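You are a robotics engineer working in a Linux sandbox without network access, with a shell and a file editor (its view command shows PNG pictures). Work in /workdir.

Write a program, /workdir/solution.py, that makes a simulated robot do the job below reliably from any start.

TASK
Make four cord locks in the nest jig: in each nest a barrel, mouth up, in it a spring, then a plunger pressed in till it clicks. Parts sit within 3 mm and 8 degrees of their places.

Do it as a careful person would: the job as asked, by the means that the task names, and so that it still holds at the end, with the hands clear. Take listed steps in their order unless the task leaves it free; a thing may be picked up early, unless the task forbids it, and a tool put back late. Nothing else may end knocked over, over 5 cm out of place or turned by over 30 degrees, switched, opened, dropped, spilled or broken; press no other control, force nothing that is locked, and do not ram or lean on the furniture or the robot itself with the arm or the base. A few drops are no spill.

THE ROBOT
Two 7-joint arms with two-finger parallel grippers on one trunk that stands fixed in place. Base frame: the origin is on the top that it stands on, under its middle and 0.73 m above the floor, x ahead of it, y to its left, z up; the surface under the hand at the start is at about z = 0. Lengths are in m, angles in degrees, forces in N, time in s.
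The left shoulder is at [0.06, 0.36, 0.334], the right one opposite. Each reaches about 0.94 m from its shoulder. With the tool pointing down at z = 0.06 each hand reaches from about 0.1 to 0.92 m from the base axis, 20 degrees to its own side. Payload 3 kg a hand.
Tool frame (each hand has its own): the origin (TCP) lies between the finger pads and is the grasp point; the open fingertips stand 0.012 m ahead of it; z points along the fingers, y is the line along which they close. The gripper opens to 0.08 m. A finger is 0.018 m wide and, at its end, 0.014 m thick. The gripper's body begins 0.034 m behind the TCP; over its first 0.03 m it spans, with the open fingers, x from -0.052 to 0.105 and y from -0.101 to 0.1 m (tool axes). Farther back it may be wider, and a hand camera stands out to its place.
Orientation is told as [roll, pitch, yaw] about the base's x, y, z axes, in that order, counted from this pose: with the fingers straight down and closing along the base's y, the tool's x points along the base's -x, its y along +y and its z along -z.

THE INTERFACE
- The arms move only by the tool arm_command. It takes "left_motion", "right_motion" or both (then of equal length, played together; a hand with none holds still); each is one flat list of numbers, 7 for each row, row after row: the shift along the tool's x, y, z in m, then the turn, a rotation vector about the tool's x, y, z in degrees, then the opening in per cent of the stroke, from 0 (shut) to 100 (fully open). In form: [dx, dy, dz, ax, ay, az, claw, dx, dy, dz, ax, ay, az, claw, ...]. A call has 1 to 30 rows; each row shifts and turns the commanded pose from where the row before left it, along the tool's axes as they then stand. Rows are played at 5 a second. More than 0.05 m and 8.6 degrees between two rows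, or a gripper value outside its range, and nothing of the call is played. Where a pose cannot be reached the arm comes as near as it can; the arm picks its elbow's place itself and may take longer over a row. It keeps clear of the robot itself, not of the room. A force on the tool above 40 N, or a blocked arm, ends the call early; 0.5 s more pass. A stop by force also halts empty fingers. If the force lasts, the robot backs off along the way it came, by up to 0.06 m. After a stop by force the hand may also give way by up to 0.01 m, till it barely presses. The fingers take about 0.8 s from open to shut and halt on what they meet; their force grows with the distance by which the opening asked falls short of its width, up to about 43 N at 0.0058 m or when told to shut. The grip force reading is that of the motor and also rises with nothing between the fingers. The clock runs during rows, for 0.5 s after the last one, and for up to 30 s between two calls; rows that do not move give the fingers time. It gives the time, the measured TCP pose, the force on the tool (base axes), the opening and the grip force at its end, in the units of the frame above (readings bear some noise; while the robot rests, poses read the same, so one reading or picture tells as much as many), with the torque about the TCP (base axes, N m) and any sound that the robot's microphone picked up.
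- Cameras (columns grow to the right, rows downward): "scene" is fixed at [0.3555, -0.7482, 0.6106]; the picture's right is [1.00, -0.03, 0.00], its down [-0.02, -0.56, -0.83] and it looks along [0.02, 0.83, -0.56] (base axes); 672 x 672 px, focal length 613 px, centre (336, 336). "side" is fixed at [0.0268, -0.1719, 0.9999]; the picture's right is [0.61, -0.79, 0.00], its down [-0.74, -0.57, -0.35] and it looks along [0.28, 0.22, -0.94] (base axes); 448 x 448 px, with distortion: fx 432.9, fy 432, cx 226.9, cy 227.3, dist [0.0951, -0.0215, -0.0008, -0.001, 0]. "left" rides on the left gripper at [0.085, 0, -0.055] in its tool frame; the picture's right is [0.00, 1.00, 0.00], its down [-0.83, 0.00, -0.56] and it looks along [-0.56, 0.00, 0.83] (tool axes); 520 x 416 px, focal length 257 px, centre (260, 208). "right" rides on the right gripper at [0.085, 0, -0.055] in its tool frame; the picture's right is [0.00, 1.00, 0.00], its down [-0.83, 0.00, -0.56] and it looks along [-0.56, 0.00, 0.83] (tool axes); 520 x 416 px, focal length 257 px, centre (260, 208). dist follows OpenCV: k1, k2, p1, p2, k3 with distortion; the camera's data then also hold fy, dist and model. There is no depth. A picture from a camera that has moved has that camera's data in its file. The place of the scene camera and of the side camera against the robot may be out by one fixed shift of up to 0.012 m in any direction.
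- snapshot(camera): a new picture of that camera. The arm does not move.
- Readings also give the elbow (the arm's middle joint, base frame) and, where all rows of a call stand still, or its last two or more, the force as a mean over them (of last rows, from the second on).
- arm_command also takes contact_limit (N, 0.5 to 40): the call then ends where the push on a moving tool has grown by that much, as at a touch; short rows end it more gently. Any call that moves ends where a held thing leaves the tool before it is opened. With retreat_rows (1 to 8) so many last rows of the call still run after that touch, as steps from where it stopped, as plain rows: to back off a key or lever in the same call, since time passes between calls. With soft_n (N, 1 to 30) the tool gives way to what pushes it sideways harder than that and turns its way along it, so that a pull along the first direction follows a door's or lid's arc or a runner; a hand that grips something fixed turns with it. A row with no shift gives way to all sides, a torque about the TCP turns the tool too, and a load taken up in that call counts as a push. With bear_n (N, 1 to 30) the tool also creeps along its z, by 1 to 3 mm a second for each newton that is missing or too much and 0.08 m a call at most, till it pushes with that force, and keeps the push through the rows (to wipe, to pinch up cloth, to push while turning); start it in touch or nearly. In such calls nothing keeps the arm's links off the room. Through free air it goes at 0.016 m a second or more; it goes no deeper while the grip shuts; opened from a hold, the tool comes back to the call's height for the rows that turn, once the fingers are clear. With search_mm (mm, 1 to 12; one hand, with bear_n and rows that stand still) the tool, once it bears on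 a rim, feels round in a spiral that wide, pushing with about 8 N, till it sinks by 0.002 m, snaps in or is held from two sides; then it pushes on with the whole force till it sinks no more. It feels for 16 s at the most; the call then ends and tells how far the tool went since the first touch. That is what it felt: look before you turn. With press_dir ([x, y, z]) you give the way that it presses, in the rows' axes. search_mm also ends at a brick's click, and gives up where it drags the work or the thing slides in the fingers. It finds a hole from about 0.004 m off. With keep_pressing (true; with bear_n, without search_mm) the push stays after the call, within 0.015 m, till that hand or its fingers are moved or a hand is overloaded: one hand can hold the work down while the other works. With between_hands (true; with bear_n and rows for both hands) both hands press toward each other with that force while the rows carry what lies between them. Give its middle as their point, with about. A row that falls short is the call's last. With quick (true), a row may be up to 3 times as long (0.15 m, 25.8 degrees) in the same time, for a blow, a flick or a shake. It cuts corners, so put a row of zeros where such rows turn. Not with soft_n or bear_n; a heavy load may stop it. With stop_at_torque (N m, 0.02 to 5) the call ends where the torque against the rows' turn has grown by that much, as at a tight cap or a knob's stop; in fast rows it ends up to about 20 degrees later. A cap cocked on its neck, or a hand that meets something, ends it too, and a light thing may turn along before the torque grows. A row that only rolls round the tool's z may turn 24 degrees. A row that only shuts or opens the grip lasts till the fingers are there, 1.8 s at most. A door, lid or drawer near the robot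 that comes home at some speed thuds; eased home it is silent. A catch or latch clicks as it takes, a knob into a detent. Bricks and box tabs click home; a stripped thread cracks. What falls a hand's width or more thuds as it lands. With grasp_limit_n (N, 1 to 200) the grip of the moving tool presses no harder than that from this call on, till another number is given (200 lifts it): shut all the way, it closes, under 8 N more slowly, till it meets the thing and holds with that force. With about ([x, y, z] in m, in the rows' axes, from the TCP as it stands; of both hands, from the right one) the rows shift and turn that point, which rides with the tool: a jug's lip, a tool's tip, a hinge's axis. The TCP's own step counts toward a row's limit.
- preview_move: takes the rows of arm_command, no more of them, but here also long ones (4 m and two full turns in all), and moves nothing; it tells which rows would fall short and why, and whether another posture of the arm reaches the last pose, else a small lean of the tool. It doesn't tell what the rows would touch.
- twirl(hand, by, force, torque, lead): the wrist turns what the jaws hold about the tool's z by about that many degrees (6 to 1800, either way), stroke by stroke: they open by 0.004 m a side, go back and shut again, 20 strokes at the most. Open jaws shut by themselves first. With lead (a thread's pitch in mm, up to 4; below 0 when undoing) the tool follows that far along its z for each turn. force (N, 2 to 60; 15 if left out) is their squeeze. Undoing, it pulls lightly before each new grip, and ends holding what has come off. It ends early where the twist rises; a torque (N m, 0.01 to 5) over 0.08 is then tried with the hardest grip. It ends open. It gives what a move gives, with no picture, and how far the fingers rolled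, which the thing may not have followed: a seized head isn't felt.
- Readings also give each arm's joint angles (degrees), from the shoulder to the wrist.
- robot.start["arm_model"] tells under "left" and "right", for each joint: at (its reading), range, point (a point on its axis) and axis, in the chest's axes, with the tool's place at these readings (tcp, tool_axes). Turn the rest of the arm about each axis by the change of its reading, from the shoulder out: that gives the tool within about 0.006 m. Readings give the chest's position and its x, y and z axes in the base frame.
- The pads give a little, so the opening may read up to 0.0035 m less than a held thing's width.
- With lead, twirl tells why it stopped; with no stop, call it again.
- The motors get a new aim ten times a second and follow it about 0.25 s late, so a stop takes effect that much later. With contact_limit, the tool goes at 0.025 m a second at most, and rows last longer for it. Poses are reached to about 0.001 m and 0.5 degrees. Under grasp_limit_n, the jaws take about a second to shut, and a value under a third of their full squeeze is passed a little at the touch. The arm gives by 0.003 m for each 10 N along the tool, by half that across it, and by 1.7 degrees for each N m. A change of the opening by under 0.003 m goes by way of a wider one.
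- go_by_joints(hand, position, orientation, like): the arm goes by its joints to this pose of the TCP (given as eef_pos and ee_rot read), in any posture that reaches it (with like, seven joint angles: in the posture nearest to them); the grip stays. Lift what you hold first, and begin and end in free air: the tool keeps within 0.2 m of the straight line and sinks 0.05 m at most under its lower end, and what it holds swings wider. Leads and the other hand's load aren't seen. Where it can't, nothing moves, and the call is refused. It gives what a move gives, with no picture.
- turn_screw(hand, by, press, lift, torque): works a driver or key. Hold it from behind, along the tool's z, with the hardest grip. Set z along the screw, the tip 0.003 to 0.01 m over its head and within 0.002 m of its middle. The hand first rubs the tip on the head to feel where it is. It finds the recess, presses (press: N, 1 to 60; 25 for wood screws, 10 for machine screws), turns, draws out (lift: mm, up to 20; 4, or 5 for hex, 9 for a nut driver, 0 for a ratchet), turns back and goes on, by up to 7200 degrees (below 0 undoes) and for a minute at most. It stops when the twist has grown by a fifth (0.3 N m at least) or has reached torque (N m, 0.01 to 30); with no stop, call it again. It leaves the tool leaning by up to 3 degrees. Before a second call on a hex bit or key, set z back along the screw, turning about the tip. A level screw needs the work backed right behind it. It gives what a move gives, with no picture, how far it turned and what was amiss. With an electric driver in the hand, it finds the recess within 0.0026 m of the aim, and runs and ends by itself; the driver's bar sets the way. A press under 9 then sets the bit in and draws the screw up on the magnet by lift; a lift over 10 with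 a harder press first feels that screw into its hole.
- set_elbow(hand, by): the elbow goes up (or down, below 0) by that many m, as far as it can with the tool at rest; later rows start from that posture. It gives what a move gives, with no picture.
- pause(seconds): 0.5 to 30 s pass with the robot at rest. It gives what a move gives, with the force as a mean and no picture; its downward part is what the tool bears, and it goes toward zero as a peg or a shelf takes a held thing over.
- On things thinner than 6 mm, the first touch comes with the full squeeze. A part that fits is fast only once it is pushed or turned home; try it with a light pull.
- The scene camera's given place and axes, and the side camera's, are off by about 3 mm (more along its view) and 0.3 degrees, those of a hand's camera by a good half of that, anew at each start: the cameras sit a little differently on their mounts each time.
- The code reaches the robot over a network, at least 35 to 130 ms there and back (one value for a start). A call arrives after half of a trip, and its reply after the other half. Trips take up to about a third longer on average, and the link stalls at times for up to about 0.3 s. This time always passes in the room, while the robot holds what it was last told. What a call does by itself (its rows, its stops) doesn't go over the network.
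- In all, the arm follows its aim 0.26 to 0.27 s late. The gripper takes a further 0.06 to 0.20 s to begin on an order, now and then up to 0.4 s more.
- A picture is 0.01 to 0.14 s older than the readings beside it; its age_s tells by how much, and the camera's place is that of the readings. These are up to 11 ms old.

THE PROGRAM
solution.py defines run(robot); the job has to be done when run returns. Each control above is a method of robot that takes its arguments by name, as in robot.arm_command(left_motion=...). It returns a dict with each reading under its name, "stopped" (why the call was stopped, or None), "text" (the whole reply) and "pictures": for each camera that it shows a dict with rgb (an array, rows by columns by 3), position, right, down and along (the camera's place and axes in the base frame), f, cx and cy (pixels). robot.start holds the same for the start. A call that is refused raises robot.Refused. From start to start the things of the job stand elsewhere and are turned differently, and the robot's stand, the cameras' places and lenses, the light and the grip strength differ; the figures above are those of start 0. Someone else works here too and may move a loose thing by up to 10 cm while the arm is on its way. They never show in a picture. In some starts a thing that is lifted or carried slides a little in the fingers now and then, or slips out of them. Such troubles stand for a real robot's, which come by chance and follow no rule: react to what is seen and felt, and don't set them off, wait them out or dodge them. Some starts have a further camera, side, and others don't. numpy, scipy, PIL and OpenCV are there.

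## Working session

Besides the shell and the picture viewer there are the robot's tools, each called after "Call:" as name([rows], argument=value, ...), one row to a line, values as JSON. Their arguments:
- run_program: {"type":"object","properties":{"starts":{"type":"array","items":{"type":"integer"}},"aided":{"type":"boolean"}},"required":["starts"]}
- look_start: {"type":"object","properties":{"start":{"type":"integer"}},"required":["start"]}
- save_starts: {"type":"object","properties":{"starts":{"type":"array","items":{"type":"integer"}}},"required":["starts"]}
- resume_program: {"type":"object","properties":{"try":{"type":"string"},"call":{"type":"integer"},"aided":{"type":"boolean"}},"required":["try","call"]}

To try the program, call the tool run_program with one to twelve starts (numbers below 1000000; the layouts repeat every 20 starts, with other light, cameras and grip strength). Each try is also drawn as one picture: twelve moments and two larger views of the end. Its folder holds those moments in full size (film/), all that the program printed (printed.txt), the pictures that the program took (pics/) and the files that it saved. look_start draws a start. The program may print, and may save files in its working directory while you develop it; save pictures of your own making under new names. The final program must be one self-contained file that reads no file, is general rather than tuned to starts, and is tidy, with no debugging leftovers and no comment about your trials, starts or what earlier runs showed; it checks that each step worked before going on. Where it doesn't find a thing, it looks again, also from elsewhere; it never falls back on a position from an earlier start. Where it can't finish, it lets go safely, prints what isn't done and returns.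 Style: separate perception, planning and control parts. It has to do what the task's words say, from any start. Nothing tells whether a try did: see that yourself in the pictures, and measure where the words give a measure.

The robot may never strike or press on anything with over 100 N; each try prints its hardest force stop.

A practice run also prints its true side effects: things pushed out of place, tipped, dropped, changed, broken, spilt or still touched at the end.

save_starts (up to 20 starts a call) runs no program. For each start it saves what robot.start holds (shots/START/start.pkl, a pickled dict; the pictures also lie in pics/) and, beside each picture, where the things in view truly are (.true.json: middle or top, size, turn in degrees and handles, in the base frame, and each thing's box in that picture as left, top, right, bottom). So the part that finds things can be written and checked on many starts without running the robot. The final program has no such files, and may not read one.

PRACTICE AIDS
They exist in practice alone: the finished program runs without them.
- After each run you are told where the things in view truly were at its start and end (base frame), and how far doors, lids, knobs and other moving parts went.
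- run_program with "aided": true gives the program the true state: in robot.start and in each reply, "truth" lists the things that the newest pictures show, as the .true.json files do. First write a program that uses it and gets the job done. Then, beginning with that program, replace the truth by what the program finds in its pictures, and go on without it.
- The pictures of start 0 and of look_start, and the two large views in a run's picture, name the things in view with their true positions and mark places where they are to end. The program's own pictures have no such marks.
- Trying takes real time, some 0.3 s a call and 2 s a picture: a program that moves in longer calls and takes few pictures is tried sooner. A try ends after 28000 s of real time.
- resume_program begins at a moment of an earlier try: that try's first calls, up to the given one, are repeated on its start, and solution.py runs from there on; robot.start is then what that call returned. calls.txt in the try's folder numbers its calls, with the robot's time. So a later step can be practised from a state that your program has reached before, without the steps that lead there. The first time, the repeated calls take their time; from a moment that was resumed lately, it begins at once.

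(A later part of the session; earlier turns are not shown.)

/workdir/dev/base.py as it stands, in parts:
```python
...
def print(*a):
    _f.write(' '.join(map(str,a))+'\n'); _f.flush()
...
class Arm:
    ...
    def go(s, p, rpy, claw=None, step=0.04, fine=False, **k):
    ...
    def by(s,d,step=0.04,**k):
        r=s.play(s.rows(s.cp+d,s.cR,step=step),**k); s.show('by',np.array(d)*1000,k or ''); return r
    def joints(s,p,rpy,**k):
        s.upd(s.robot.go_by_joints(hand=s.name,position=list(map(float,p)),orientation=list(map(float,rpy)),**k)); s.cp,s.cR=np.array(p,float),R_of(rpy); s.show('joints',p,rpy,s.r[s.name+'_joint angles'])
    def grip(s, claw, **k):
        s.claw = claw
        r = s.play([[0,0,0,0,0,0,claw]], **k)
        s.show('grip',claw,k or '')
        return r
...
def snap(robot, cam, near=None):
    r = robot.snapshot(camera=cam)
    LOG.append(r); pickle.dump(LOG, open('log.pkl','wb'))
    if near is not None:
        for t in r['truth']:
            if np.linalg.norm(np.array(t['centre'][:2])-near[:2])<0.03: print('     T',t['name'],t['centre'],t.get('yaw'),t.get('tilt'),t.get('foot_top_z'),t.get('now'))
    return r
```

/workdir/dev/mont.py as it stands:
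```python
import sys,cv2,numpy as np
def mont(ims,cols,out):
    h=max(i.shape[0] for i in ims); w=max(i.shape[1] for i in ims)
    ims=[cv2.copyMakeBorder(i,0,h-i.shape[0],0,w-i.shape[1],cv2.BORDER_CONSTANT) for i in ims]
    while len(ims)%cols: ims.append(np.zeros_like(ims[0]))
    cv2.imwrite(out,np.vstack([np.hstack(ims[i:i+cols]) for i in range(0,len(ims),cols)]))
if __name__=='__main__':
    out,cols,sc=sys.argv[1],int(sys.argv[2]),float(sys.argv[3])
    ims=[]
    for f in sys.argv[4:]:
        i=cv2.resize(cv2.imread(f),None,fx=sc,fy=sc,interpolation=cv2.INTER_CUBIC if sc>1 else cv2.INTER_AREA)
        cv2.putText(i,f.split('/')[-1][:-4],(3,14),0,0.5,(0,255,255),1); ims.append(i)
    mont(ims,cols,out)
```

```bash
cd /workdir; D=$(ls -d runs/* | tail -1); cut -c1-400 $D/out.txt; ls $D/pics | grep png | tr '\n' ' '
```

```text
r go [ 600. -220.  330.] [0, 0, 0]  -> [ 601.4 -221.1  329.1] [0.0, -0.1, 0.0] F [-0.6, -0.8, -0.9] w 0.0799 0.0 t 1.2  
r go [ 360. -120.  330.] [0, 0, 0]  -> [ 361.4 -121.7  329.5] [-0.1, -0.2, -0.1] F [-0.8, 0.6, 0.9] w 0.0799 0.0 t 3.2  
l go [450. 300. 330.] [0, 0, 0]  -> [448.5 298.5 329.2] [-0.1, -0.2, 0.0] F [-0.4, -0.1, 0.3] w 0.0801 0.0 t 4.4  
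l go [305. 250. 200.] [0, 0, -90]  -> [305.8 249.3 199.5] [0.1, -0.1, -90.0] F [-0.1, 0.4, 0.5] w 0.0801 0.1 t 7.7  
l go [305. 100.  75.] [0, -35, -90]  -> [304.8 224.4 179.6] [-0.1, -5.6, -89.9] F [0.3, -1.1, 1.1] w 0.0801 0.1 t 8.5  ["left hand out of reach, approached as far as the arm can: row 1 (row 1: the arm would meet the robot's body; short by 0.008 m and 1.0 degrees)"]
r go [305. -45.  60.] [0, 0, 0]  -> [305.2 -43.1  58.7] [-0.2, 0.2, -0.1] F [-0.2, -0.7, 0.3] w 0.0 23.4 t 10.7  
r by [  0.   0. -40.] {'contact_limit': 3} -> [303.8 -45.2  29.5] [-0.1, 0.2, -0.2] F [0.3, 0.0, 0.5] w 0.0 23.2 t 14.8 stopped in row 17 (right hand): the force on the tool changed by as much as was asked; the commanded pose now lies on the row's line, as far along as the tool got ["stopped in row 17 (right hand): the force on the tool changed by as much as was asked; the commanded pose now lies 
r by [ 0.  0. 50.]  -> [304.5 -45.6  80.2] [-0.1, 0.1, -0.1] F [0.0, -0.9, -0.3] w 0.0 23.5 t 15.9  
r go [360. -65.  60.] [0, 0, 0]  -> [360.4 -64.4  62. ] [-0.1, -0.2, 0.0] F [-0.6, 0.4, -0.1] w 0.0 23.5 t 16.8  
r go [360. -65.  25.] [0, 0, 0]  -> [362.  -63.8  26.6] [0.1, -0.1, 0.1] F [0.2, 0.6, -0.3] w 0.0 23.4 t 17.6  
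r by [  0.   0. -25.] {'contact_limit': 3} -> [360.8 -64.6  12.4] [0.1, 0.0, 0.0] F [-0.5, 0.3, -0.3] w 0.0 23.8 t 21.1 stopped in row 15 (right hand): the force on the tool changed by as much as was asked; the commanded pose now lies on the row's line, as far along as the tool got ["stopped in row 15 (right hand): the force on the tool changed by as much as was asked; the commanded pose now lies 
r by [ 0.  0. 50.]  -> [358.8 -65.4  62. ] [0.1, -0.1, 0.0] F [-0.4, 0.2, 0.7] w 0.0 23.9 t 22.1  
r go [389. -36.  60.] [0, 0, 0]  -> [387.9 -35.5  60.2] [0.0, 0.1, 0.0] F [-0.5, 0.7, 0.1] w 0.0438 0.0 t 23.1  
r go [389. -36.  18.] [0, 0, 0]  -> [388.5 -35.4  17.4] [0.1, 0.0, 0.0] F [-0.4, 0.4, -0.3] w 0.0438 0.1 t 27.2  
r grip 0 {'grasp_limit_n': 15} -> [388.6 -35.3  17.4] [0.1, 0.0, 0.0] F [-0.4, -0.5, 0.0] w 0.0251 12.4 t 29.4  
     T big ball barrel [0.389, -0.035, 0.012] -152.0 0 [0.0, 0.023] None
r go [389. -36.  60.] [0, 0, 0]  -> [387.5 -35.4  59.2] [0.1, 0.0, 0.0] F [-0.5, -0.7, 0.1] w 0.0251 11.7 t 30.5  
r go [305.  -67.5  60. ] [0, 0, 0]  -> [303.6 -68.5  58.6] [0.2, -0.2, 0.0] F [0.5, -0.3, -0.8] w 0.0251 12.1 t 31.7  
r go [305.  -67.5  42. ] [0, 0, 0]  -> [305.4 -67.8  42. ] [0.2, -0.1, 0.4] F [-1.0, 0.1, -0.5] w 0.0251 12.9 t 36.1  
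     T big ball barrel [0.306, -0.068, 0.036] -152.0 0 [0.025, 0.048] None
r by [  0.   0. -25.] {'contact_limit': 3} -> [306.5 -67.7  29.3] [0.1, -0.1, 0.4] F [-0.2, 0.1, 0.6] w 0.0251 12.9 t 39.7 stopped in row 14 (right hand): the force on the tool changed by as much as was asked; the commanded pose now lies on the row's line, as far along as the tool got ["stopped in row 14 (right hand): the force on the tool changed by as much as was asked; the commanded pose now li
     T big ball barrel [0.307, -0.068, 0.024] -152.0 0 [0.012, 0.035] None
r grip 45  -> [305.5 -67.8  29.4] [0.1, -0.1, 0.4] F [0.3, 0.0, -0.6] w 0.0359 0.0 t 40.8  
r go [305.  -67.5  60. ] [0, 0, 0]  -> [304.9 -69.6  60.1] [0.1, -0.1, -0.2] F [-0.4, -0.2, -0.9] w 0.0359 0.1 t 41.6  
     T big ball barrel [0.306, -0.067, 0.02] -151.0 0 [0.008, 0.031] None
r go [ 311. -174.   60.] [0, 0, 0]  -> [ 309.2 -175.1   59.4] [0.0, -0.2, 0.0] F [-0.1, 0.1, 0.2] w 0.024 0.1 t 43.0  
r go [ 311.  -174.    24.5] [0, 0, 0]  -> [ 310.4 -173.4   25.5] [-0.1, -0.2, -0.1] F [-0.8, 0.2, 0.5] w 0.024 0.0 t 47.0  
r grip 0 {'grasp_limit_n': 6} -> [ 310.4 -173.6   25.2] [-0.1, -0.2, -0.1] F [-0.9, -0.2, 0.6] w 0.0093 7.9 t 49.0  
     T short steel spring [0.311, -0.174, 0.01] -14.0 0 [0.006, 0.013] None
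     T short steel spring coils [0.311, -0.174, 0.016] None None None -0.0
     T spring and plunger holder [0.33, -0.195, 0.006] -90.0 0 [0.0, 0.011] None
r go [ 311. -174.   70.] [0, 0, 0]  -> [ 309.4 -176.4   70.3] [0.0, -0.1, -0.1] F [0.2, 0.4, -0.2] w 0.0094 8.7 t 50.1  
r go [305.  -67.5  70. ] [0, 0, 0]  -> [303.7 -69.   70. ] [-0.2, -0.2, -0.1] F [-1.3, 0.1, 0.4] w 0.0094 8.1 t 51.5  
r go [305.  -67.5  55. ] [0, 0, 0]  -> [304.6 -67.7  54.8] [-0.1, -0.2, -0.1] F [-0.3, 0.0, -0.4] w 0.0094 8.2 t 53.0  
     T short steel spring [0.305, -0.068, 0.039] -14.0 0 [0.036, 0.043] None
     T big ball barrel [0.306, -0.067, 0.02] -151.0 0 [0.008, 0.031] None
     T short steel spring coils [0.305, -0.068, 0.046] None None None -0.0
r by [  0.   0. -20.] {'contact_limit': 2.5} -> [305.6 -65.6  43.3] [-0.1, -0.2, -0.1] F [-0.1, 0.5, 0.9] w 0.0094 8.1 t 56.5 stopped in row 14 (right hand): the force on the tool changed by as much as was asked; the commanded pose now lies on the row's line, as far along as the tool got ["stopped in row 14 (right hand): the force on the tool changed by as much as was asked; the commanded pose now
     T short steel spring [0.306, -0.066, 0.028] -14.0 0 [0.024, 0.031] None
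     T big ball barrel [0.306, -0.067, 0.02] -151.0 0 [0.008, 0.031] None
     T short steel spring coils [0.306, -0.066, 0.035] None None None -0.0
r grip 25  -> [305.6 -65.6  43.2] [-0.1, -0.2, -0.1] F [0.0, -0.5, -0.1] w 0.0203 0.1 t 57.6  
r go [305.  -67.5  70. ] [0, 0, 0]  -> [304.9 -67.8  70.3] [0.1, 0.2, -0.1] F [-0.4, -0.4, 0.0] w 0.0203 0.1 t 58.4  
     T big ball barrel [0.306, -0.067, 0.02] -151.0 0 [0.008, 0.031] None
     T short steel spring coils [0.305, -0.067, 0.021] None None None 0.0
r go [385. -96.  70.] [0, 0, 0]  -> [385.4 -96.9  68.5] [0.1, 0.4, -0.1] F [0.7, 0.0, 0.2] w 0.0364 0.2 t 59.7  
r go [385. -96.  23.] [0, 0, 0]  -> [384.9 -95.8  23.3] [0.0, 0.2, -0.1] F [-0.1, -0.1, -0.1] w 0.0364 0.0 t 63.9  
r grip 0 {'grasp_limit_n': 200} -> [384.9 -95.8  23.5] [0.0, 0.2, -0.1] F [0.0, 0.2, -0.8] w 0.0162 42.8 t 65.0  
     T big plunger [0.385, -0.095, 0.01] 121.0 1 [0.0, 0.019] None
r go [385. -96.  70.] [0, 0, 0]  -> [385.  -96.7  70.8] [0.0, 0.2, -0.2] F [0.4, 0.8, -0.2] w 0.0162 43.3 t 66.3  
r go [305.  -67.5  70. ] [0, 0, 0]  -> [305.  -68.1  68.9] [0.0, 0.2, -0.1] F [0.0, -0.3, 0.0] w 0.0162 43.4 t 67.5  
r go [305.  -67.5  59. ] [0, 0, 0]  -> [304.8 -66.9  58.8] [0.0, 0.2, -0.1] F [0.8, 0.3, 0.3] w 0.0161 42.1 t 71.5  
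     T big ball barrel [0.306, -0.067, 0.02] -151.0 0 [0.008, 0.031] None
     T big plunger [0.305, -0.067, 0.045] 121.0 1 [0.035, 0.054] None
     T short steel spring coils [0.305, -0.067, 0.021] None None None 0.0
r by [  0.   0. -20.] {'contact_limit': 3} -> [304.9 -67.4  47.3] [0.0, 0.2, -0.2] F [0.4, -0.1, -0.3] w 0.0161 43.6 t 75.1 stopped in row 14 (right hand): the force on the tool changed by as much as was asked; the commanded pose now lies on the row's line, as far along as the tool got ['heard: snap', "stopped in row 14 (right hand): the force on the tool changed by as much as was asked; the comma
     T big ball barrel [0.305, -0.067, 0.02] -151.0 1 [0.008, 0.032] None
     T big plunger [0.305, -0.067, 0.034] 121.0 1 [0.024, 0.043] None
r by [ 0.  0. -1.]  -> [305.  -67.3  46.8] [0.0, 0.2, -0.2] F [0.9, -0.1, 2.1] w 0.0161 43.2 t 76.0  
r by [ 0.  0. -1.]  -> [305.2 -67.   46.6] [0.0, 0.2, -0.1] F [0.3, -0.3, 3.7] w 0.0161 43.7 t 76.8  
     T big ball barrel [0.306, -0.067, 0.019] -151.0 1 [0.008, 0.031] None
     T big plunger [0.306, -0.067, 0.033] 121.0 1 [0.023, 0.043] None
r by [ 0.  0. -1.]  -> [305.3 -67.   46.5] [0.0, 0.2, -0.1] F [-0.2, -1.0, 6.0] w 0.0161 42.8 t 77.7  
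r by [ 0.  0. -1.]  -> [305.3 -66.9  46.4] [0.0, 0.2, -0.1] F [-1.3, -1.5, 10.4] w 0.0161 43.1 t 78.4  
     T big ball barrel [0.306, -0.067, 0.019] -151.0 1 [0.007, 0.031] None
     T big plunger [0.306, -0.067, 0.033] 121.0 1 [0.023, 0.042] None
r by [ 0.  0. -1.]  -> [305.3 -66.9  46.3] [0.0, 0.2, -0.1] F [-2.9, -2.5, 13.6] w 0.0161 43.4 t 79.3  
r by [ 0.  0. -1.]  -> [305.3 -66.9  46.3] [0.0, 0.2, -0.1] F [-2.8, -3.5, 13.7] w 0.0161 43.2 t 80.1  
     T big ball barrel [0.306, -0.067, 0.019] -151.0 1 [0.007, 0.031] None
     T big plunger [0.306, -0.067, 0.033] 121.0 1 [0.023, 0.042] None
r by [ 0.  0. -1.]  -> [305.4 -66.8  46.2] [-0.1, 0.2, -0.1] F [-3.1, -3.8, 17.1] w 0.0161 42.5 t 80.9  
r by [ 0.  0. -1.]  -> [305.4 -66.9  46.2] [0.1, 0.1, -0.1] F [-3.2, -1.4, 21.4] w 0.0161 43.6 t 81.7  
     T big ball barrel [0.306, -0.067, 0.019] -151.0 1 [0.007, 0.031] None
     T big plunger [0.306, -0.067, 0.032] 121.0 1 [0.023, 0.042] None
r by [ 0.  0. -1.]  -> [305.3 -66.6  46.1] [0.0, 0.0, -0.1] F [-1.5, -3.8, 23.7] w 0.0161 42.8 t 82.6  
r by [ 0.  0. -1.]  -> [305.4 -66.4  46.1] [0.2, -0.2, 0.0] F [-2.5, -3.0, 29.9] w 0.0161 42.6 t 83.3  
     T big ball barrel [0.306, -0.067, 0.019] -151.0 0 [0.007, 0.031] None
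     T big plunger [0.306, -0.067, 0.032] 121.0 1 [0.023, 0.042] None
     T big ball barrel [0.306, -0.067, 0.019] -151.0 0 [0.007, 0.031] None
     T big plunger [0.306, -0.067, 0.032] 121.0 1 [0.023, 0.042] None
r grip 45  -> [305.2 -66.5  46.6] [0.2, -0.2, 0.0] F [-0.6, 0.1, 0.4] w 0.0363 0.2 t 86.0  
r go [305.  -67.5  70. ] [0, 0, 0]  -> [304.9 -67.9  69.8] [0.2, -0.2, -0.1] F [0.6, 0.1, 0.4] w 0.0363 0.1 t 86.8  
     T big ball barrel [0.306, -0.067, 0.02] -151.0 0 [0.008, 0.031] None
     T big plunger [0.306, -0.067, 0.033] 121.0 0 [0.024, 0.043] None
000_left.png 000_right.png 000_scene.png 000_side.png 008_left.png 009_right.png 012_left.png 013_right.png 028_left.png 029_right.png 038_left.png 039_right.png 042_left.png 043_right.png 046_left.png 047_right.png 056_left.png 057_right.png 063_left.png 064_right.png 067_left.png 068_right.png 071_left.png 072_right.png 081_left.png 082_right.png 091_left.png 092_right.png 095_left.png 096_right.png 099_right.png 102_right.png 105_right.png 109_right.png 112_right.png 113_left.png 114_right.png 118_left.png 119_right.png 
```

```bash
cd /workdir; python3 -c "
import cv2,sys; sys.path.insert(0,'dev')
from mont import mont
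import numpy as np
P='runs/004_start0/pics/%03d_right.png'
ims=[]
for n in (9,29,39,47,57,64,68,72,82,92,96,119):
    i=cv2.imread(P%n); c=i[190:400,155:365]; c=cv2.resize(c,None,fx=2,fy=2,interpolation=cv2.INTER_CUBIC)[::-1,::-1]
    ims.append((255*(c/255.)**0.7).astype(np.uint8))
mont(ims,4,'v/a.png')
"; grep -A0 'heard' runs/004_start0/out.txt | cut -c300-; grep 'stopped' runs/004_start0/out.txt | head -1| cut -c300-
```

```text
p', "stopped in row 14 (right hand): the force on the tool changed by as much as was asked; the commanded pose now lies on the row's line, as far along as the tool got"]
 17 (right hand): the force on the tool changed by as much as was asked; the commanded pose now lies on the row's line, as far along as the tool got"]
```

View /workdir/v/a.png

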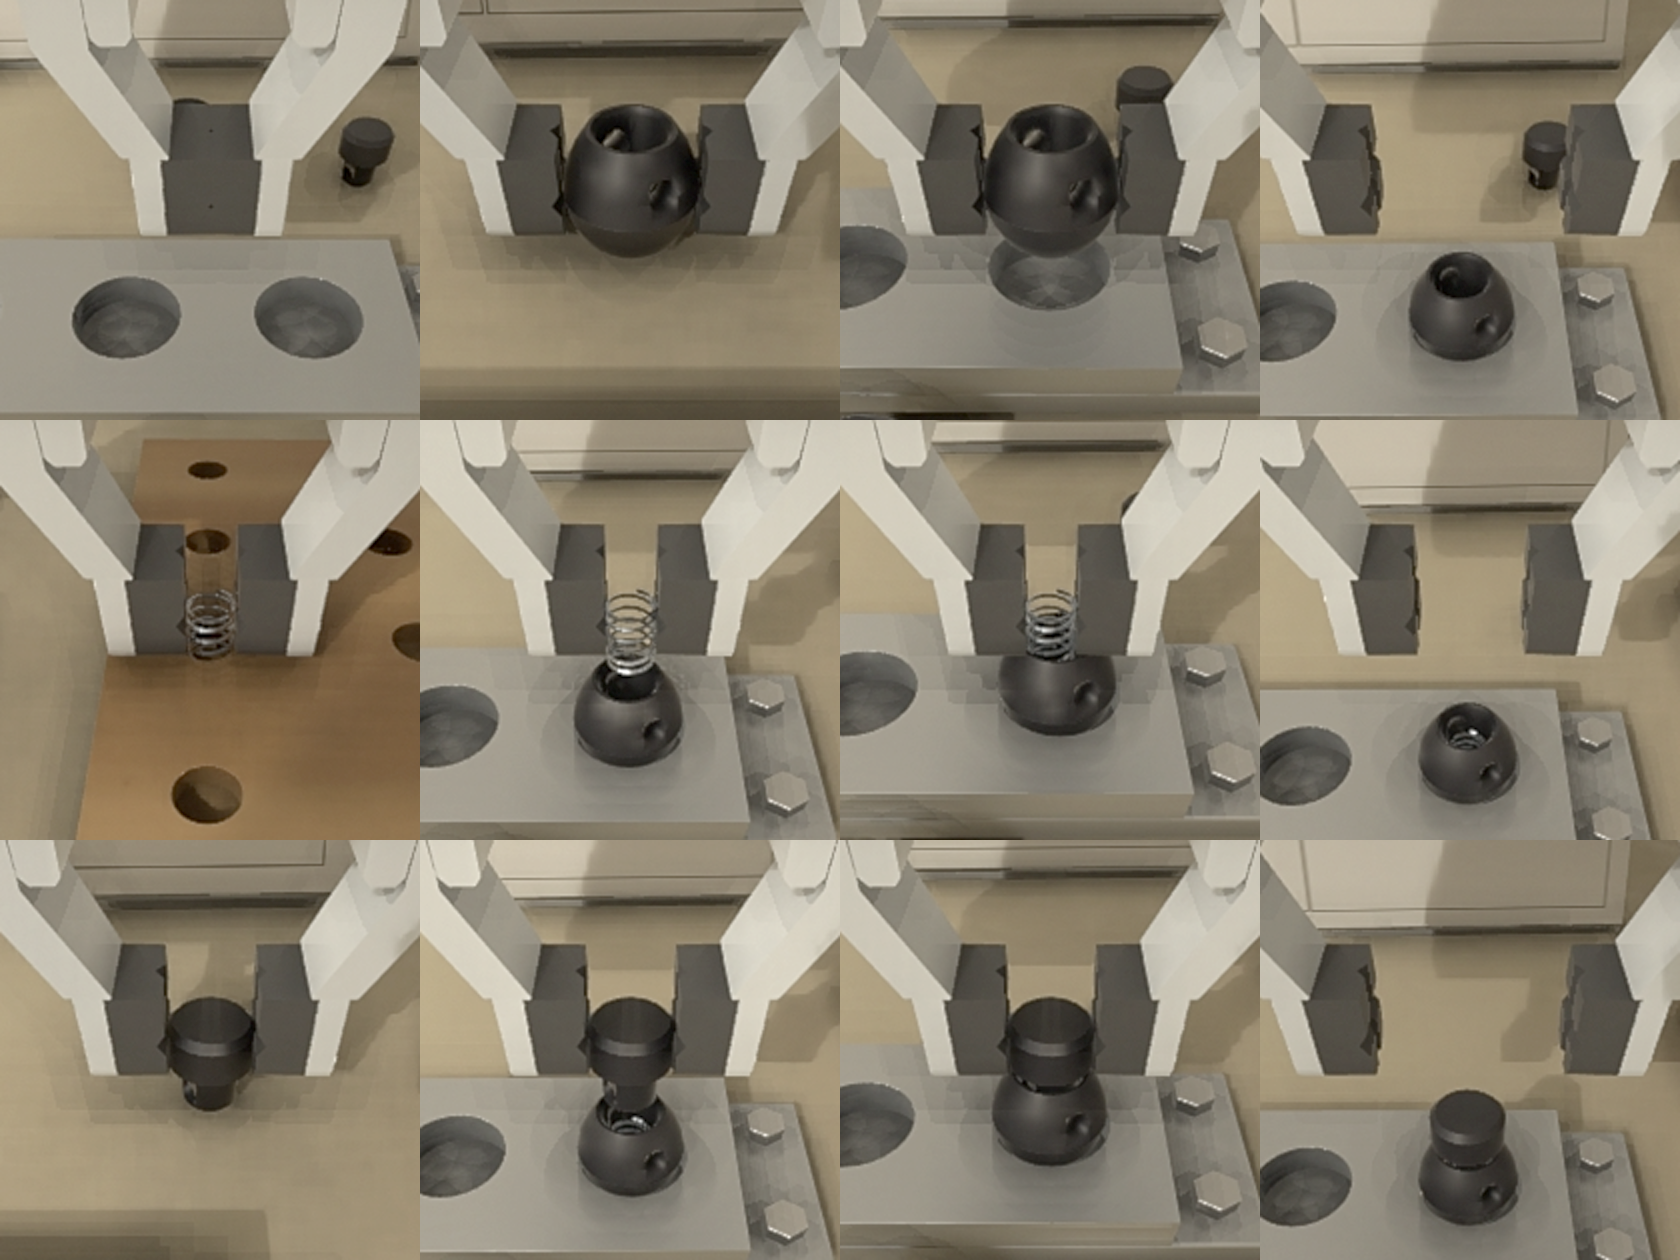

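```bash
cd /workdir; sed -i "s/r\['stopped'\] or '', \[l for l in r\['text'\].split('\\\\n') if not l.startswith(STD)\] or ''/[l[:110] for l in r['text'].split('\\\\n') if not l.startswith(STD)] or ''/" dev/base.py; cat dev/base.py > solution.py; cat >> solution.py <<'EOF'
def run(robot):
    A = Arm(robot,'right'); B=Arm(robot,'left')
    O=[0,0,0]
    A.go([0.657,-0.206,0.36],O); B.go([0.515,0.271,0.36],O)
    for p,o in (([0.3,-0.15,0.2],[0,70,0]),([0.25,-0.0,0.2],[0,70,0]),([0.25,-0.0,0.3],[0,50,0]),([0.2,-0.12,0.15],[0,0,130]),([0.2,-0.12,0.3],[0,0,130])):
        try:
            A.joints(p,o); snap(robot,'right')
        except robot.Refused as e: print('refused',p,o,e)
    A.joints([0.4,-0.3,0.4],O)
    B.joints([0.52,0.42,0.25],[0,0,170])
    B.grip(30)
    for t in (0,20,40,50,60,65,70,80,90,-15,-20,-25,-30,-45):
        B.go([0.52,0.42,0.1],[0,t,170])
        B.go([0.52,0.42,0.07 if t>60 or t<-20 else 0.04],[0,t,170])
        B.by([0,0,-0.06],step=0.002,contact_limit=3)
        if t in (60,90,-45): snap(robot,'scene')
        B.by([0,0,0.04])
EOF
```

```text
(no output)
```

Call:
run_program(starts=[0])

```text
start 0: the program ran to its end; ended at 127 s after 74 calls; force stops 0; side effects: none; picture: runs/005_start0/film.png
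truly, at the start (base frame, m): big ball barrel middle [0.164, -0.046, 0.012], turned 107.0 degrees; big ball barrel middle [0.389, -0.036, 0.012], turned -152.0 degrees; big ball barrel middle [0.255, -0.036, 0.012], turned -39.0 degrees; short steel spring middle [0.427, 0.07, 0.003], turned 121.0 degrees; big ball barrel middle [0.207, 0.052, 0.012], turned 166.0 degrees; big plunger middle [0.182, -0.113, 0.01], turned -10.0 degrees; big plunger middle [0.385, -0.096, 0.01], turned 121.0 degrees; big plunger middle [0.196, -0.223, 0.01], turned -63.0 degrees; big plunger middle [0.454, -0.23, 0.01], turned -85.0 degrees; set of cord locks leaflet middle [0.559, 0.074, 0.133], turned -89.0 degrees; short steel spring coils middle [0.427, 0.07, 0.01], slid to 0.0 (shut 0.0, open 0.007); red barrel tray middle [0.315, 0.195, 0.006], turned -90.0 degrees; spacer sleeve middle [0.375, -0.34, 0.038], turned 90.0 degrees; palm press leaflet middle [0.554, -0.54, 0.133], turned -90.0 degrees; spacer sleeve middle [0.375, -0.4, 0.038], turned 90.0 degrees; spring and plunger holder middle [0.33, -0.195, 0.006], turned -90.0 degrees
truly, at the end (base frame, m): big ball barrel middle [0.164, -0.046, 0.012], turned 107.0 degrees; big ball barrel middle [0.389, -0.036, 0.012], turned -152.0 degrees; big ball barrel middle [0.255, -0.036, 0.012], turned -39.0 degrees; short steel spring middle [0.427, 0.07, 0.003], turned 121.0 degrees; big ball barrel middle [0.207, 0.052, 0.012], turned 166.0 degrees; big plunger middle [0.182, -0.113, 0.01], turned -10.0 degrees; big plunger middle [0.385, -0.096, 0.01], turned 121.0 degrees; big plunger middle [0.196, -0.223, 0.01], turned -63.0 degrees; big plunger middle [0.454, -0.23, 0.01], turned -85.0 degrees; red barrel tray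 middle [0.315, 0.195, 0.006], turned -90.0 degrees; funnel and spout holder middle [0.335, 0.69, 0.009], turned -90.0 degrees; set of cord locks leaflet middle [0.559, 0.074, 0.133], turned -89.0 degrees; spacer sleeve middle [0.375, -0.34, 0.038], turned 90.0 degrees; short steel spring coils middle [0.427, 0.07, 0.01], slid to 0.0 (shut 0.0, open 0.007); spacer sleeve middle [0.375, -0.4, 0.038], turned 90.0 degrees; yellow inlet funnel middle [0.335, 0.76, 0.031], turned 90.0 degrees
truly, parts that move: short steel spring coils slides from 0 (shut) to 7 (open) mm: 0 at the start, 0 to 0 on the way, 0 at the end
```

```bash
cd /workdir; D=$(ls -d runs/* | tail -1); grep -e contact -e joints -e refused -e reach $D/out.txt | cut -c1-260; python3 dev/mont.py v/a.png 3 1 $(ls $D/pics/*.png | grep -v 000_)
```

```text
r joints [0.3, -0.15, 0.2] [0, 70, 0] [12.8, 14.8, 12.4, 130.7, 22.2, 100.8, 16.7] -> [ 299.8 -149.4  200.3] [-0.7, 69.8, -0.6] F [0.4, -0.2, 0.4] w 0.0799 0.1 t 4.0 
r joints [0.25, -0.0, 0.2] [0, 70, 0] [22.3, 21.1, 20.8, 123.6, 35.2, 94.7, 28.2] -> [250.3   0.3 200.1] [0.2, 70.0, 0.5] F [-0.5, -0.7, 0.5] w 0.0799 0.1 t 5.2 
r joints [0.25, -0.0, 0.3] [0, 50, 0] [35.7, -1.2, 9.9, 127.9, 33.3, 92.7, 35.2] -> [2.499e+02 2.000e-01 3.002e+02] [-0.4, 49.9, -0.4] F [-0.4, 0.1, 0.2] w 0.0799 0.0 t 6.7 
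r joints [0.2, -0.12, 0.15] [0, 0, 130] [7.8, -53.0, 71.4, 172.2, 66.0, 55.9, -113.2] -> [ 199.8 -120.5  150.1] [0.1, 0.1, 130.0] F [-0.1, -0.7, 0.1] w 0.0799 0.1 t 11.0 
r joints [0.2, -0.12, 0.3] [0, 0, 130] [3.4, -75.7, 48.9, 161.9, 46.8, 87.8, -113.1] -> [ 200.3 -120.   300.2] [-0.1, 0.2, 130.1] F [0.5, 0.1, 0.0] w 0.0799 0.1 t 12.6 
r joints [0.4, -0.3, 0.4] [0, 0, 0] [-32.0, -47.2, 32.5, 143.2, 23.5, 80.3, -13.0] -> [ 400.7 -300.5  400.2] [-0.1, 0.3, 0.1] F [-0.2, -0.1, -0.9] w 0.0799 0.1 t 15.8 
l joints [0.52, 0.42, 0.25] [0, 0, 170] [66.6, -26.0, -72.7, 139.2, -31.4, 53.4, -174.1] -> [520.4 420.1 250.1] [0.1, 0.1, 170.1] F [0.0, -0.6, 0.0] w 0.0801 0.1 t 20.9 
l by [  0.   0. -60.] {'contact_limit': 3} -> [519.8 421.4  12.2] [0.1, 0.1, 170.1] F [-0.2, -0.2, 0.3] w 0.0234 0.1 t 28.6 ['stopped in row 16 (left hand): the force on the tool changed by as much as was asked; the commanded pose now l']
l by [  0.   0. -60.] {'contact_limit': 3} -> [519.7 418.3  14.7] [0.0, 19.9, 169.8] F [0.5, -0.2, 0.2] w 0.0234 0.0 t 35.0 ['stopped in row 14 (left hand): the force on the tool changed by as much as was asked; the commanded pose now l']
l by [  0.   0. -60.] {'contact_limit': 3} -> [519.3 419.8  15.4] [0.0, 40.1, 170.1] F [-0.2, 0.2, 0.5] w 0.0234 0.0 t 41.4 ['stopped in row 15 (left hand): the force on the tool changed by as much as was asked; the commanded pose now l']
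l by [  0.   0. -60.] {'contact_limit': 3} -> [521.  420.2  14.8] [-0.1, 49.8, 169.9] F [-0.3, 0.3, 0.4] w 0.0234 0.0 t 47.9 ['stopped in row 15 (left hand): the force on the tool changed by as much as was asked; the commanded pose now l']
l go [520. 420.  40.] [0, 60, 170]  -> [519.9 420.7  77.8] [0.0, 59.6, 169.8] F [0.4, -0.2, 1.2] w 0.0234 0.1 t 50.5 ['left hand out of reach, approached as far as the arm can: row 1 (row 1: joint 2, 5 at its end (1 is at the sho']
l by [  0.   0. -60.] {'contact_limit': 3} -> [520.1 422.9  67.7] [0.3, 59.0, 169.5] F [0.8, -0.5, 0.0] w 0.0234 0.1 t 52.5 ['left hand out of reach, approached as far as the arm can: row 7 (row 7: joint 2, 5 at its end (1 is at the sho']
l by [  0.   0. -60.] {'contact_limit': 3} -> [519.7 423.9 104.6] [0.9, 63.6, 169.7] F [-0.8, -0.6, -0.3] w 0.0234 0.0 t 61.5 ['left hand out of reach, approached as far as the arm can: row 29 (row 29: joint 2, 5 at its end (1 is at the s']
l by [  0.   0. -60.] {'contact_limit': 3} -> [521.6 425.7 142.5] [1.6, 68.1, 169.9] F [0.3, -0.4, 0.1] w 0.0234 0.0 t 67.4 ['left hand out of reach, approached as far as the arm can: row 13 (row 13: joint 2, 5 at its end (1 is at the s']
l go [520. 420.  70.] [0, 80, 170]  -> [525.9 426.3 233.5] [3.4, 77.2, 171.5] F [-0.2, 0.2, -0.1] w 0.0234 0.1 t 70.2 ['left hand out of reach, approached as far as the arm can: row 1 (row 1: joint 2, 5 at its end (1 is at the sho']
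l by [  0.   0. -60.] {'contact_limit': 3} -> [523.8 428.3 222.4] [3.4, 76.7, 171.1] F [-0.5, 0.7, -0.4] w 0.0234 0.1 t 72.2 ['left hand out of reach, approached as far as the arm can: row 7 (row 7: joint 2, 5 at its end (1 is at the sho']
l go [520. 420.  70.] [0, 90, 170]  -> [528.2 430.6 313.9] [10.7, 85.8, 178.2] F [-0.5, 0.0, 0.4] w 0.0234 0.1 t 74.9 ['left hand out of reach, approached as far as the arm can: row 1 (row 1: joint 2, 5 at its end (1 is at the sho']
l by [  0.   0. -60.] {'contact_limit': 3} -> [528.4 431.8 303.9] [10.9, 85.3, 177.9] F [-0.4, 0.5, 0.0] w 0.0234 0.0 t 76.9 ['left hand out of reach, approached as far as the arm can: row 7 (row 7: joint 2, 5 at its end (1 is at the sho']
l by [  0.   0. -60.] {'contact_limit': 3} -> [525.9 431.7 275.8] [1.1, -19.8, 166.9] F [0.5, -0.6, 0.1] w 0.0234 0.0 t 88.7 
l by [  0.   0. -60.] {'contact_limit': 3} -> [526.4 431.8 273.7] [1.2, -24.9, 166.8] F [-0.1, 0.2, 0.6] w 0.0234 0.0 t 98.0 
l by [  0.   0. -60.] {'contact_limit': 3} -> [526.  432.3 305.5] [1.2, -30.0, 166.8] F [0.0, 0.6, 0.1] w 0.0234 0.1 t 107.2 
l by [  0.   0. -60.] {'contact_limit': 3} -> [527.7 431.9 306.4] [1.2, -34.7, 166.4] F [0.1, -0.8, 0.0] w 0.0234 0.0 t 116.5 
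l by [  0.   0. -60.] {'contact_limit': 3} -> [520.3 419.9  32.4] [0.1, -44.7, 169.9] F [-0.1, -0.8, 2.0] w 0.0234 0.0 t 125.7 ['hardest press of base, trunk or arm so far: 48 N', 'stops so far: 1', 'stopped in row 20 (left hand): the force on the tool changed
```

View /workdir/v/a.png

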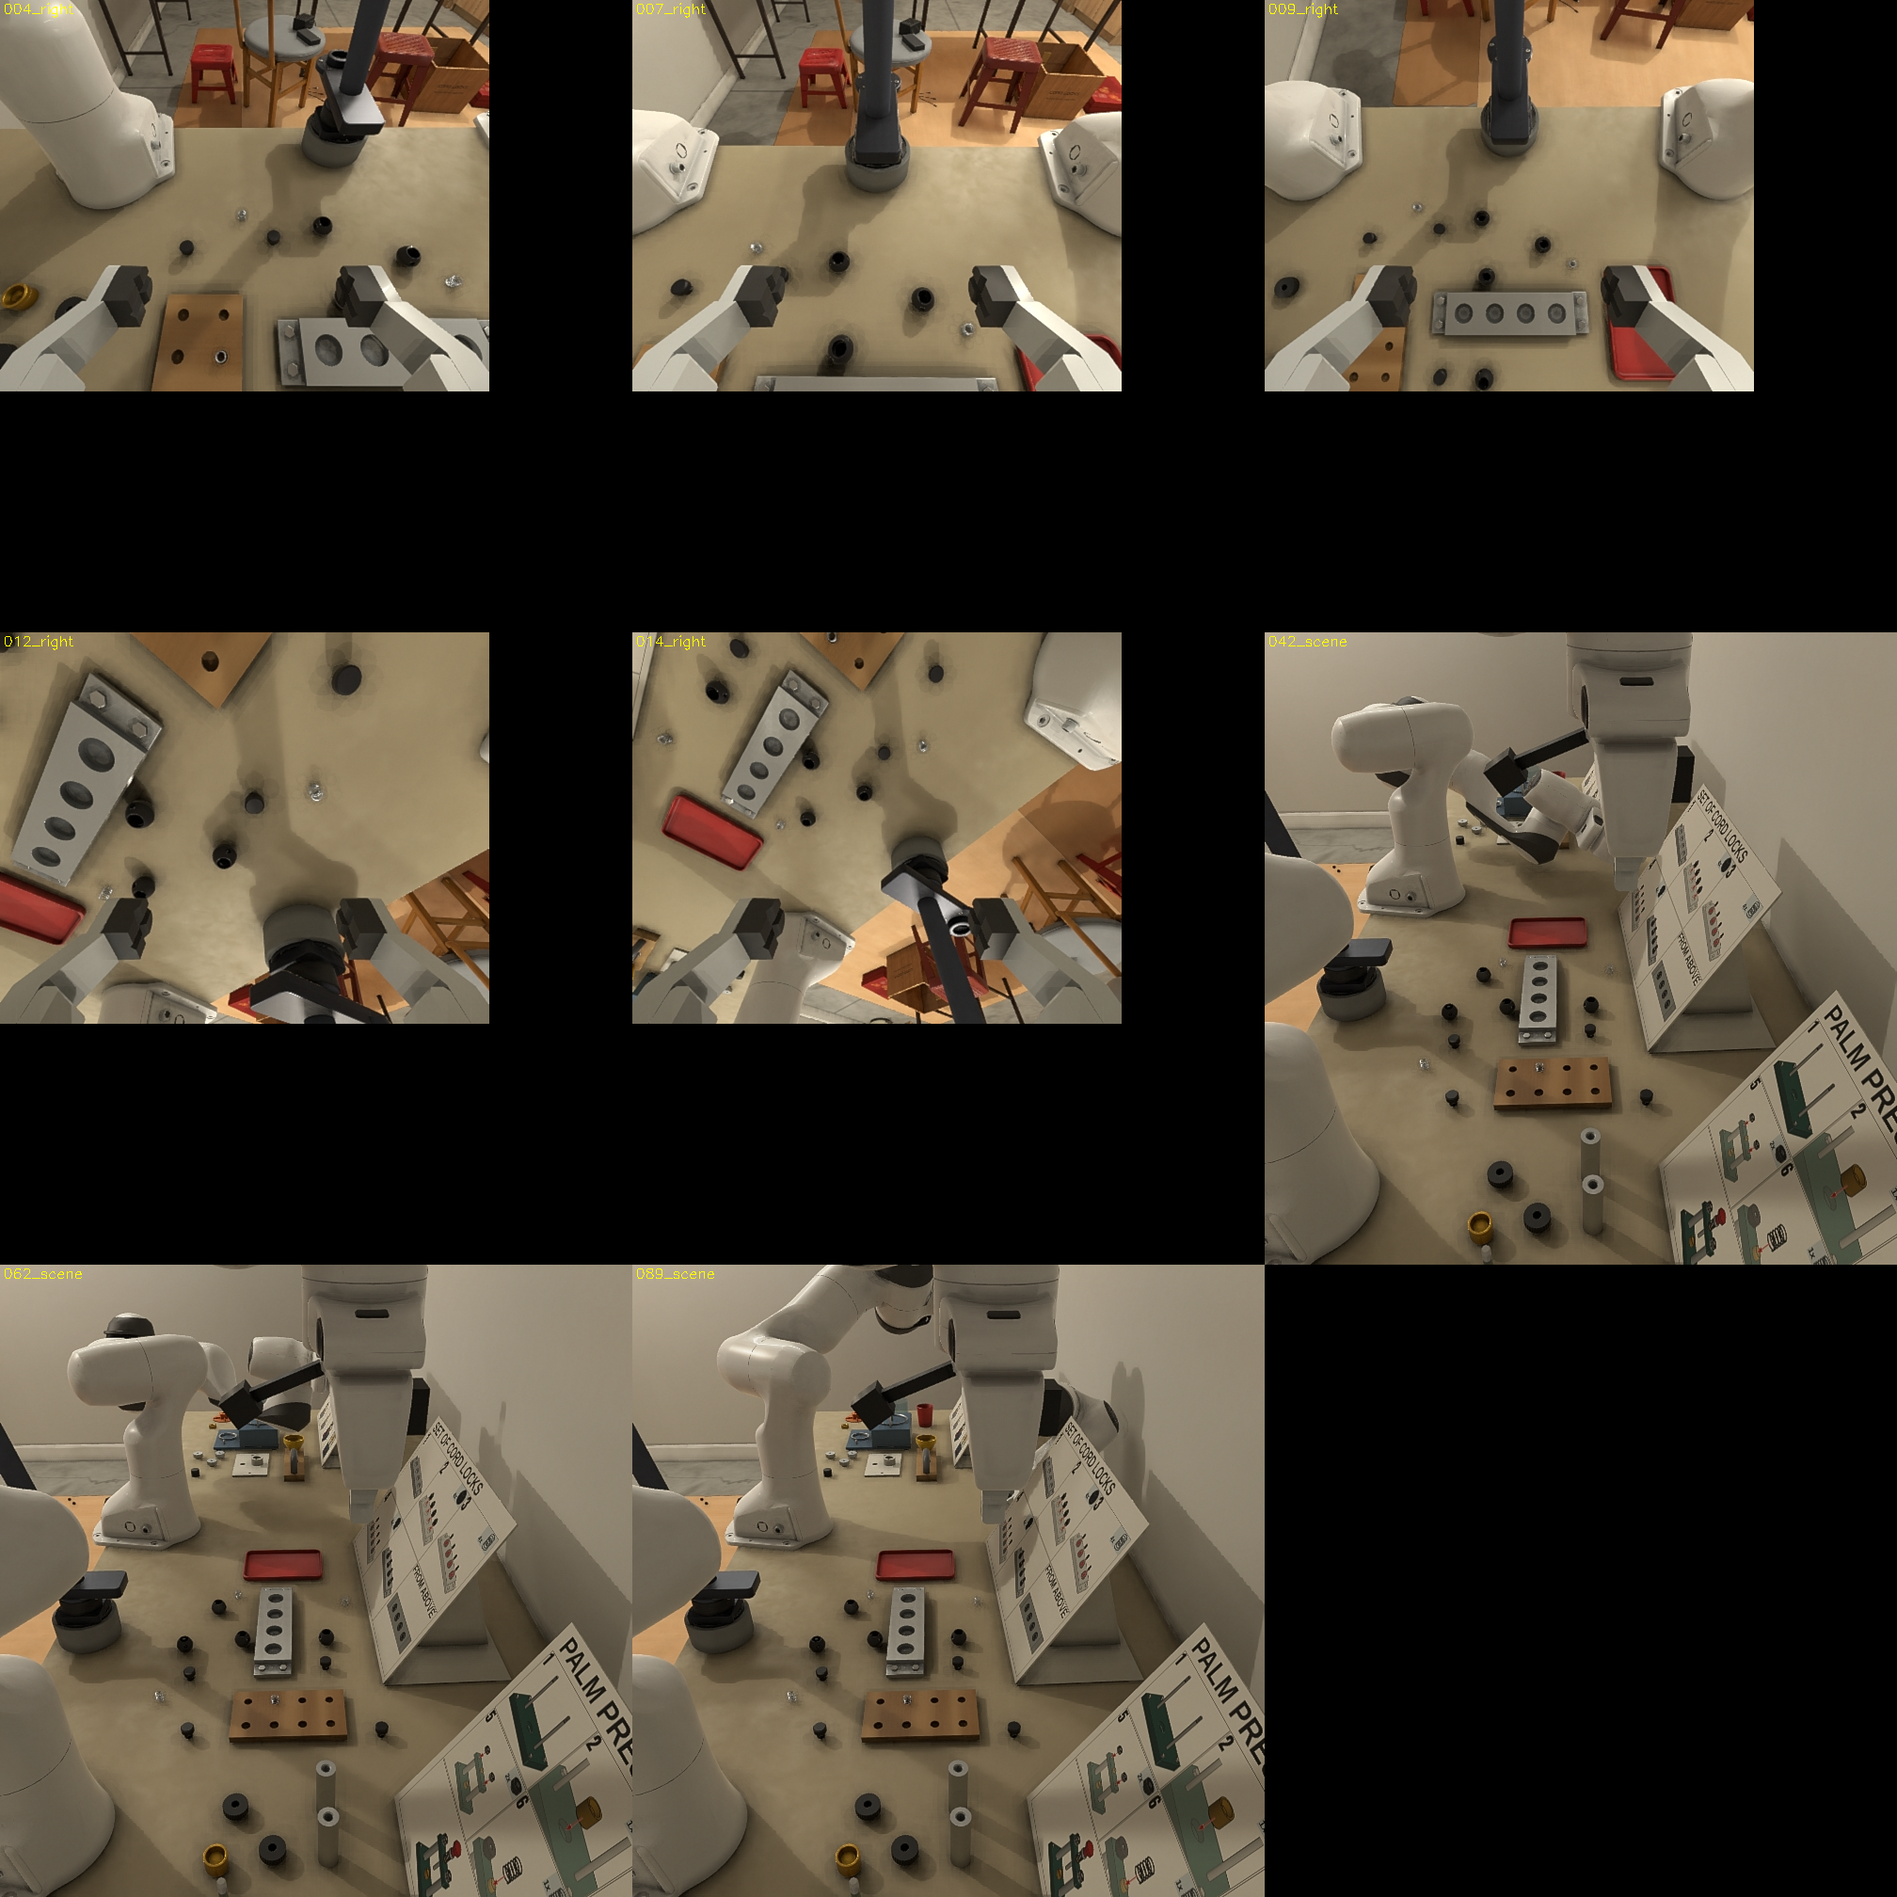

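```bash
cd /workdir; cat > dev/t2.py <<'EOF'
import pickle,json,numpy as np,cv2,sys
sys.path.insert(0,'dev'); from mont import mont
def load(f):
    p={k:np.array(v) for k,v in json.load(open(f+'.json')).items()}; p['im']=cv2.imread(f+'.png'); return p
def proj(p,X):
    d=(X-p['position'])@np.array([p['right'],p['down'],p['along']]).T
    return d[...,:2]/d[...,2:]*p['f']+[p['cx']-.5,p['cy']-.5]
def ortho(p,o,u,v,ur,vr,res,grid=0.02):
    a=np.arange(*ur,res); b=np.arange(*vr,res)[::-1]
    X=np.array(o)+a[None,:,None]*np.array(u)+b[:,None,None]*np.array(v)
    m=proj(p,X).astype(np.float32); im=cv2.remap(p['im'],m[...,0],m[...,1],cv2.INTER_CUBIC)
    im=(255*(im/255.)**0.7).astype(np.uint8)
    ov=im.copy()
    for g in np.arange(np.ceil(ur[0]/grid),ur[1]/grid):
        x=int(round((g*grid-ur[0])/res)); cv2.line(ov,(x,0),(x,9999),(0,255,0),1); cv2.putText(ov,str(int(round(g*grid*1000))),(x+1,10),0,.35,(0,0,255)); cv2.putText(im,str(int(round(g*grid*1000))),(x+1,10),0,.35,(0,0,255))
    for g in np.arange(np.ceil(vr[0]/grid),vr[1]/grid):
        y=int(round((b[0]-g*grid)/res)); cv2.line(ov,(0,y),(9999,y),(0,255,0),1); cv2.putText(ov,str(int(round(g*grid*1000))),(0,y-1),0,.35,(0,0,255)); cv2.putText(im,str(int(round(g*grid*1000))),(0,y-1),0,.35,(0,0,255))
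    return cv2.addWeighted(im,.7,ov,.3,0)
if __name__=='__main__':
    D='runs/005_start0/pics/'
    s=load(D+'042_scene')
    ims=[ortho(s,[0.4007,-0.3005,0.4002],[-1,0,0],[0,0,1],(-.08,.13),(-.03,.2),.0004),
    ortho(load('shots/3/pics/000_scene'),[0,0.022,0],[1,0,0],[0,0,1],(-.15,.11),(-.02,.27),.0005),
    ortho(load('shots/8/pics/000_scene'),[0,-0.022,0],[1,0,0],[0,0,1],(-.15,.11),(-.02,.27),.0005),
    ortho(load(D+'009_right'),[0,0,0],[1,0,0],[0,1,0],(-.08,.2),(-.36,.06),.0007),
    ortho(load(D+'009_right'),[0,0,0.11],[1,0,0],[0,1,0],(-.15,.11),(-.1,.1),.0005),
    ortho(load(D+'014_right'),[0,0,0.11],[1,0,0],[0,1,0],(-.15,.11),(-.1,.1),.0005)]
    mont(ims,3,'v/a.png')
EOF
python3 dev/t2.py
```

```text
(no output)
```

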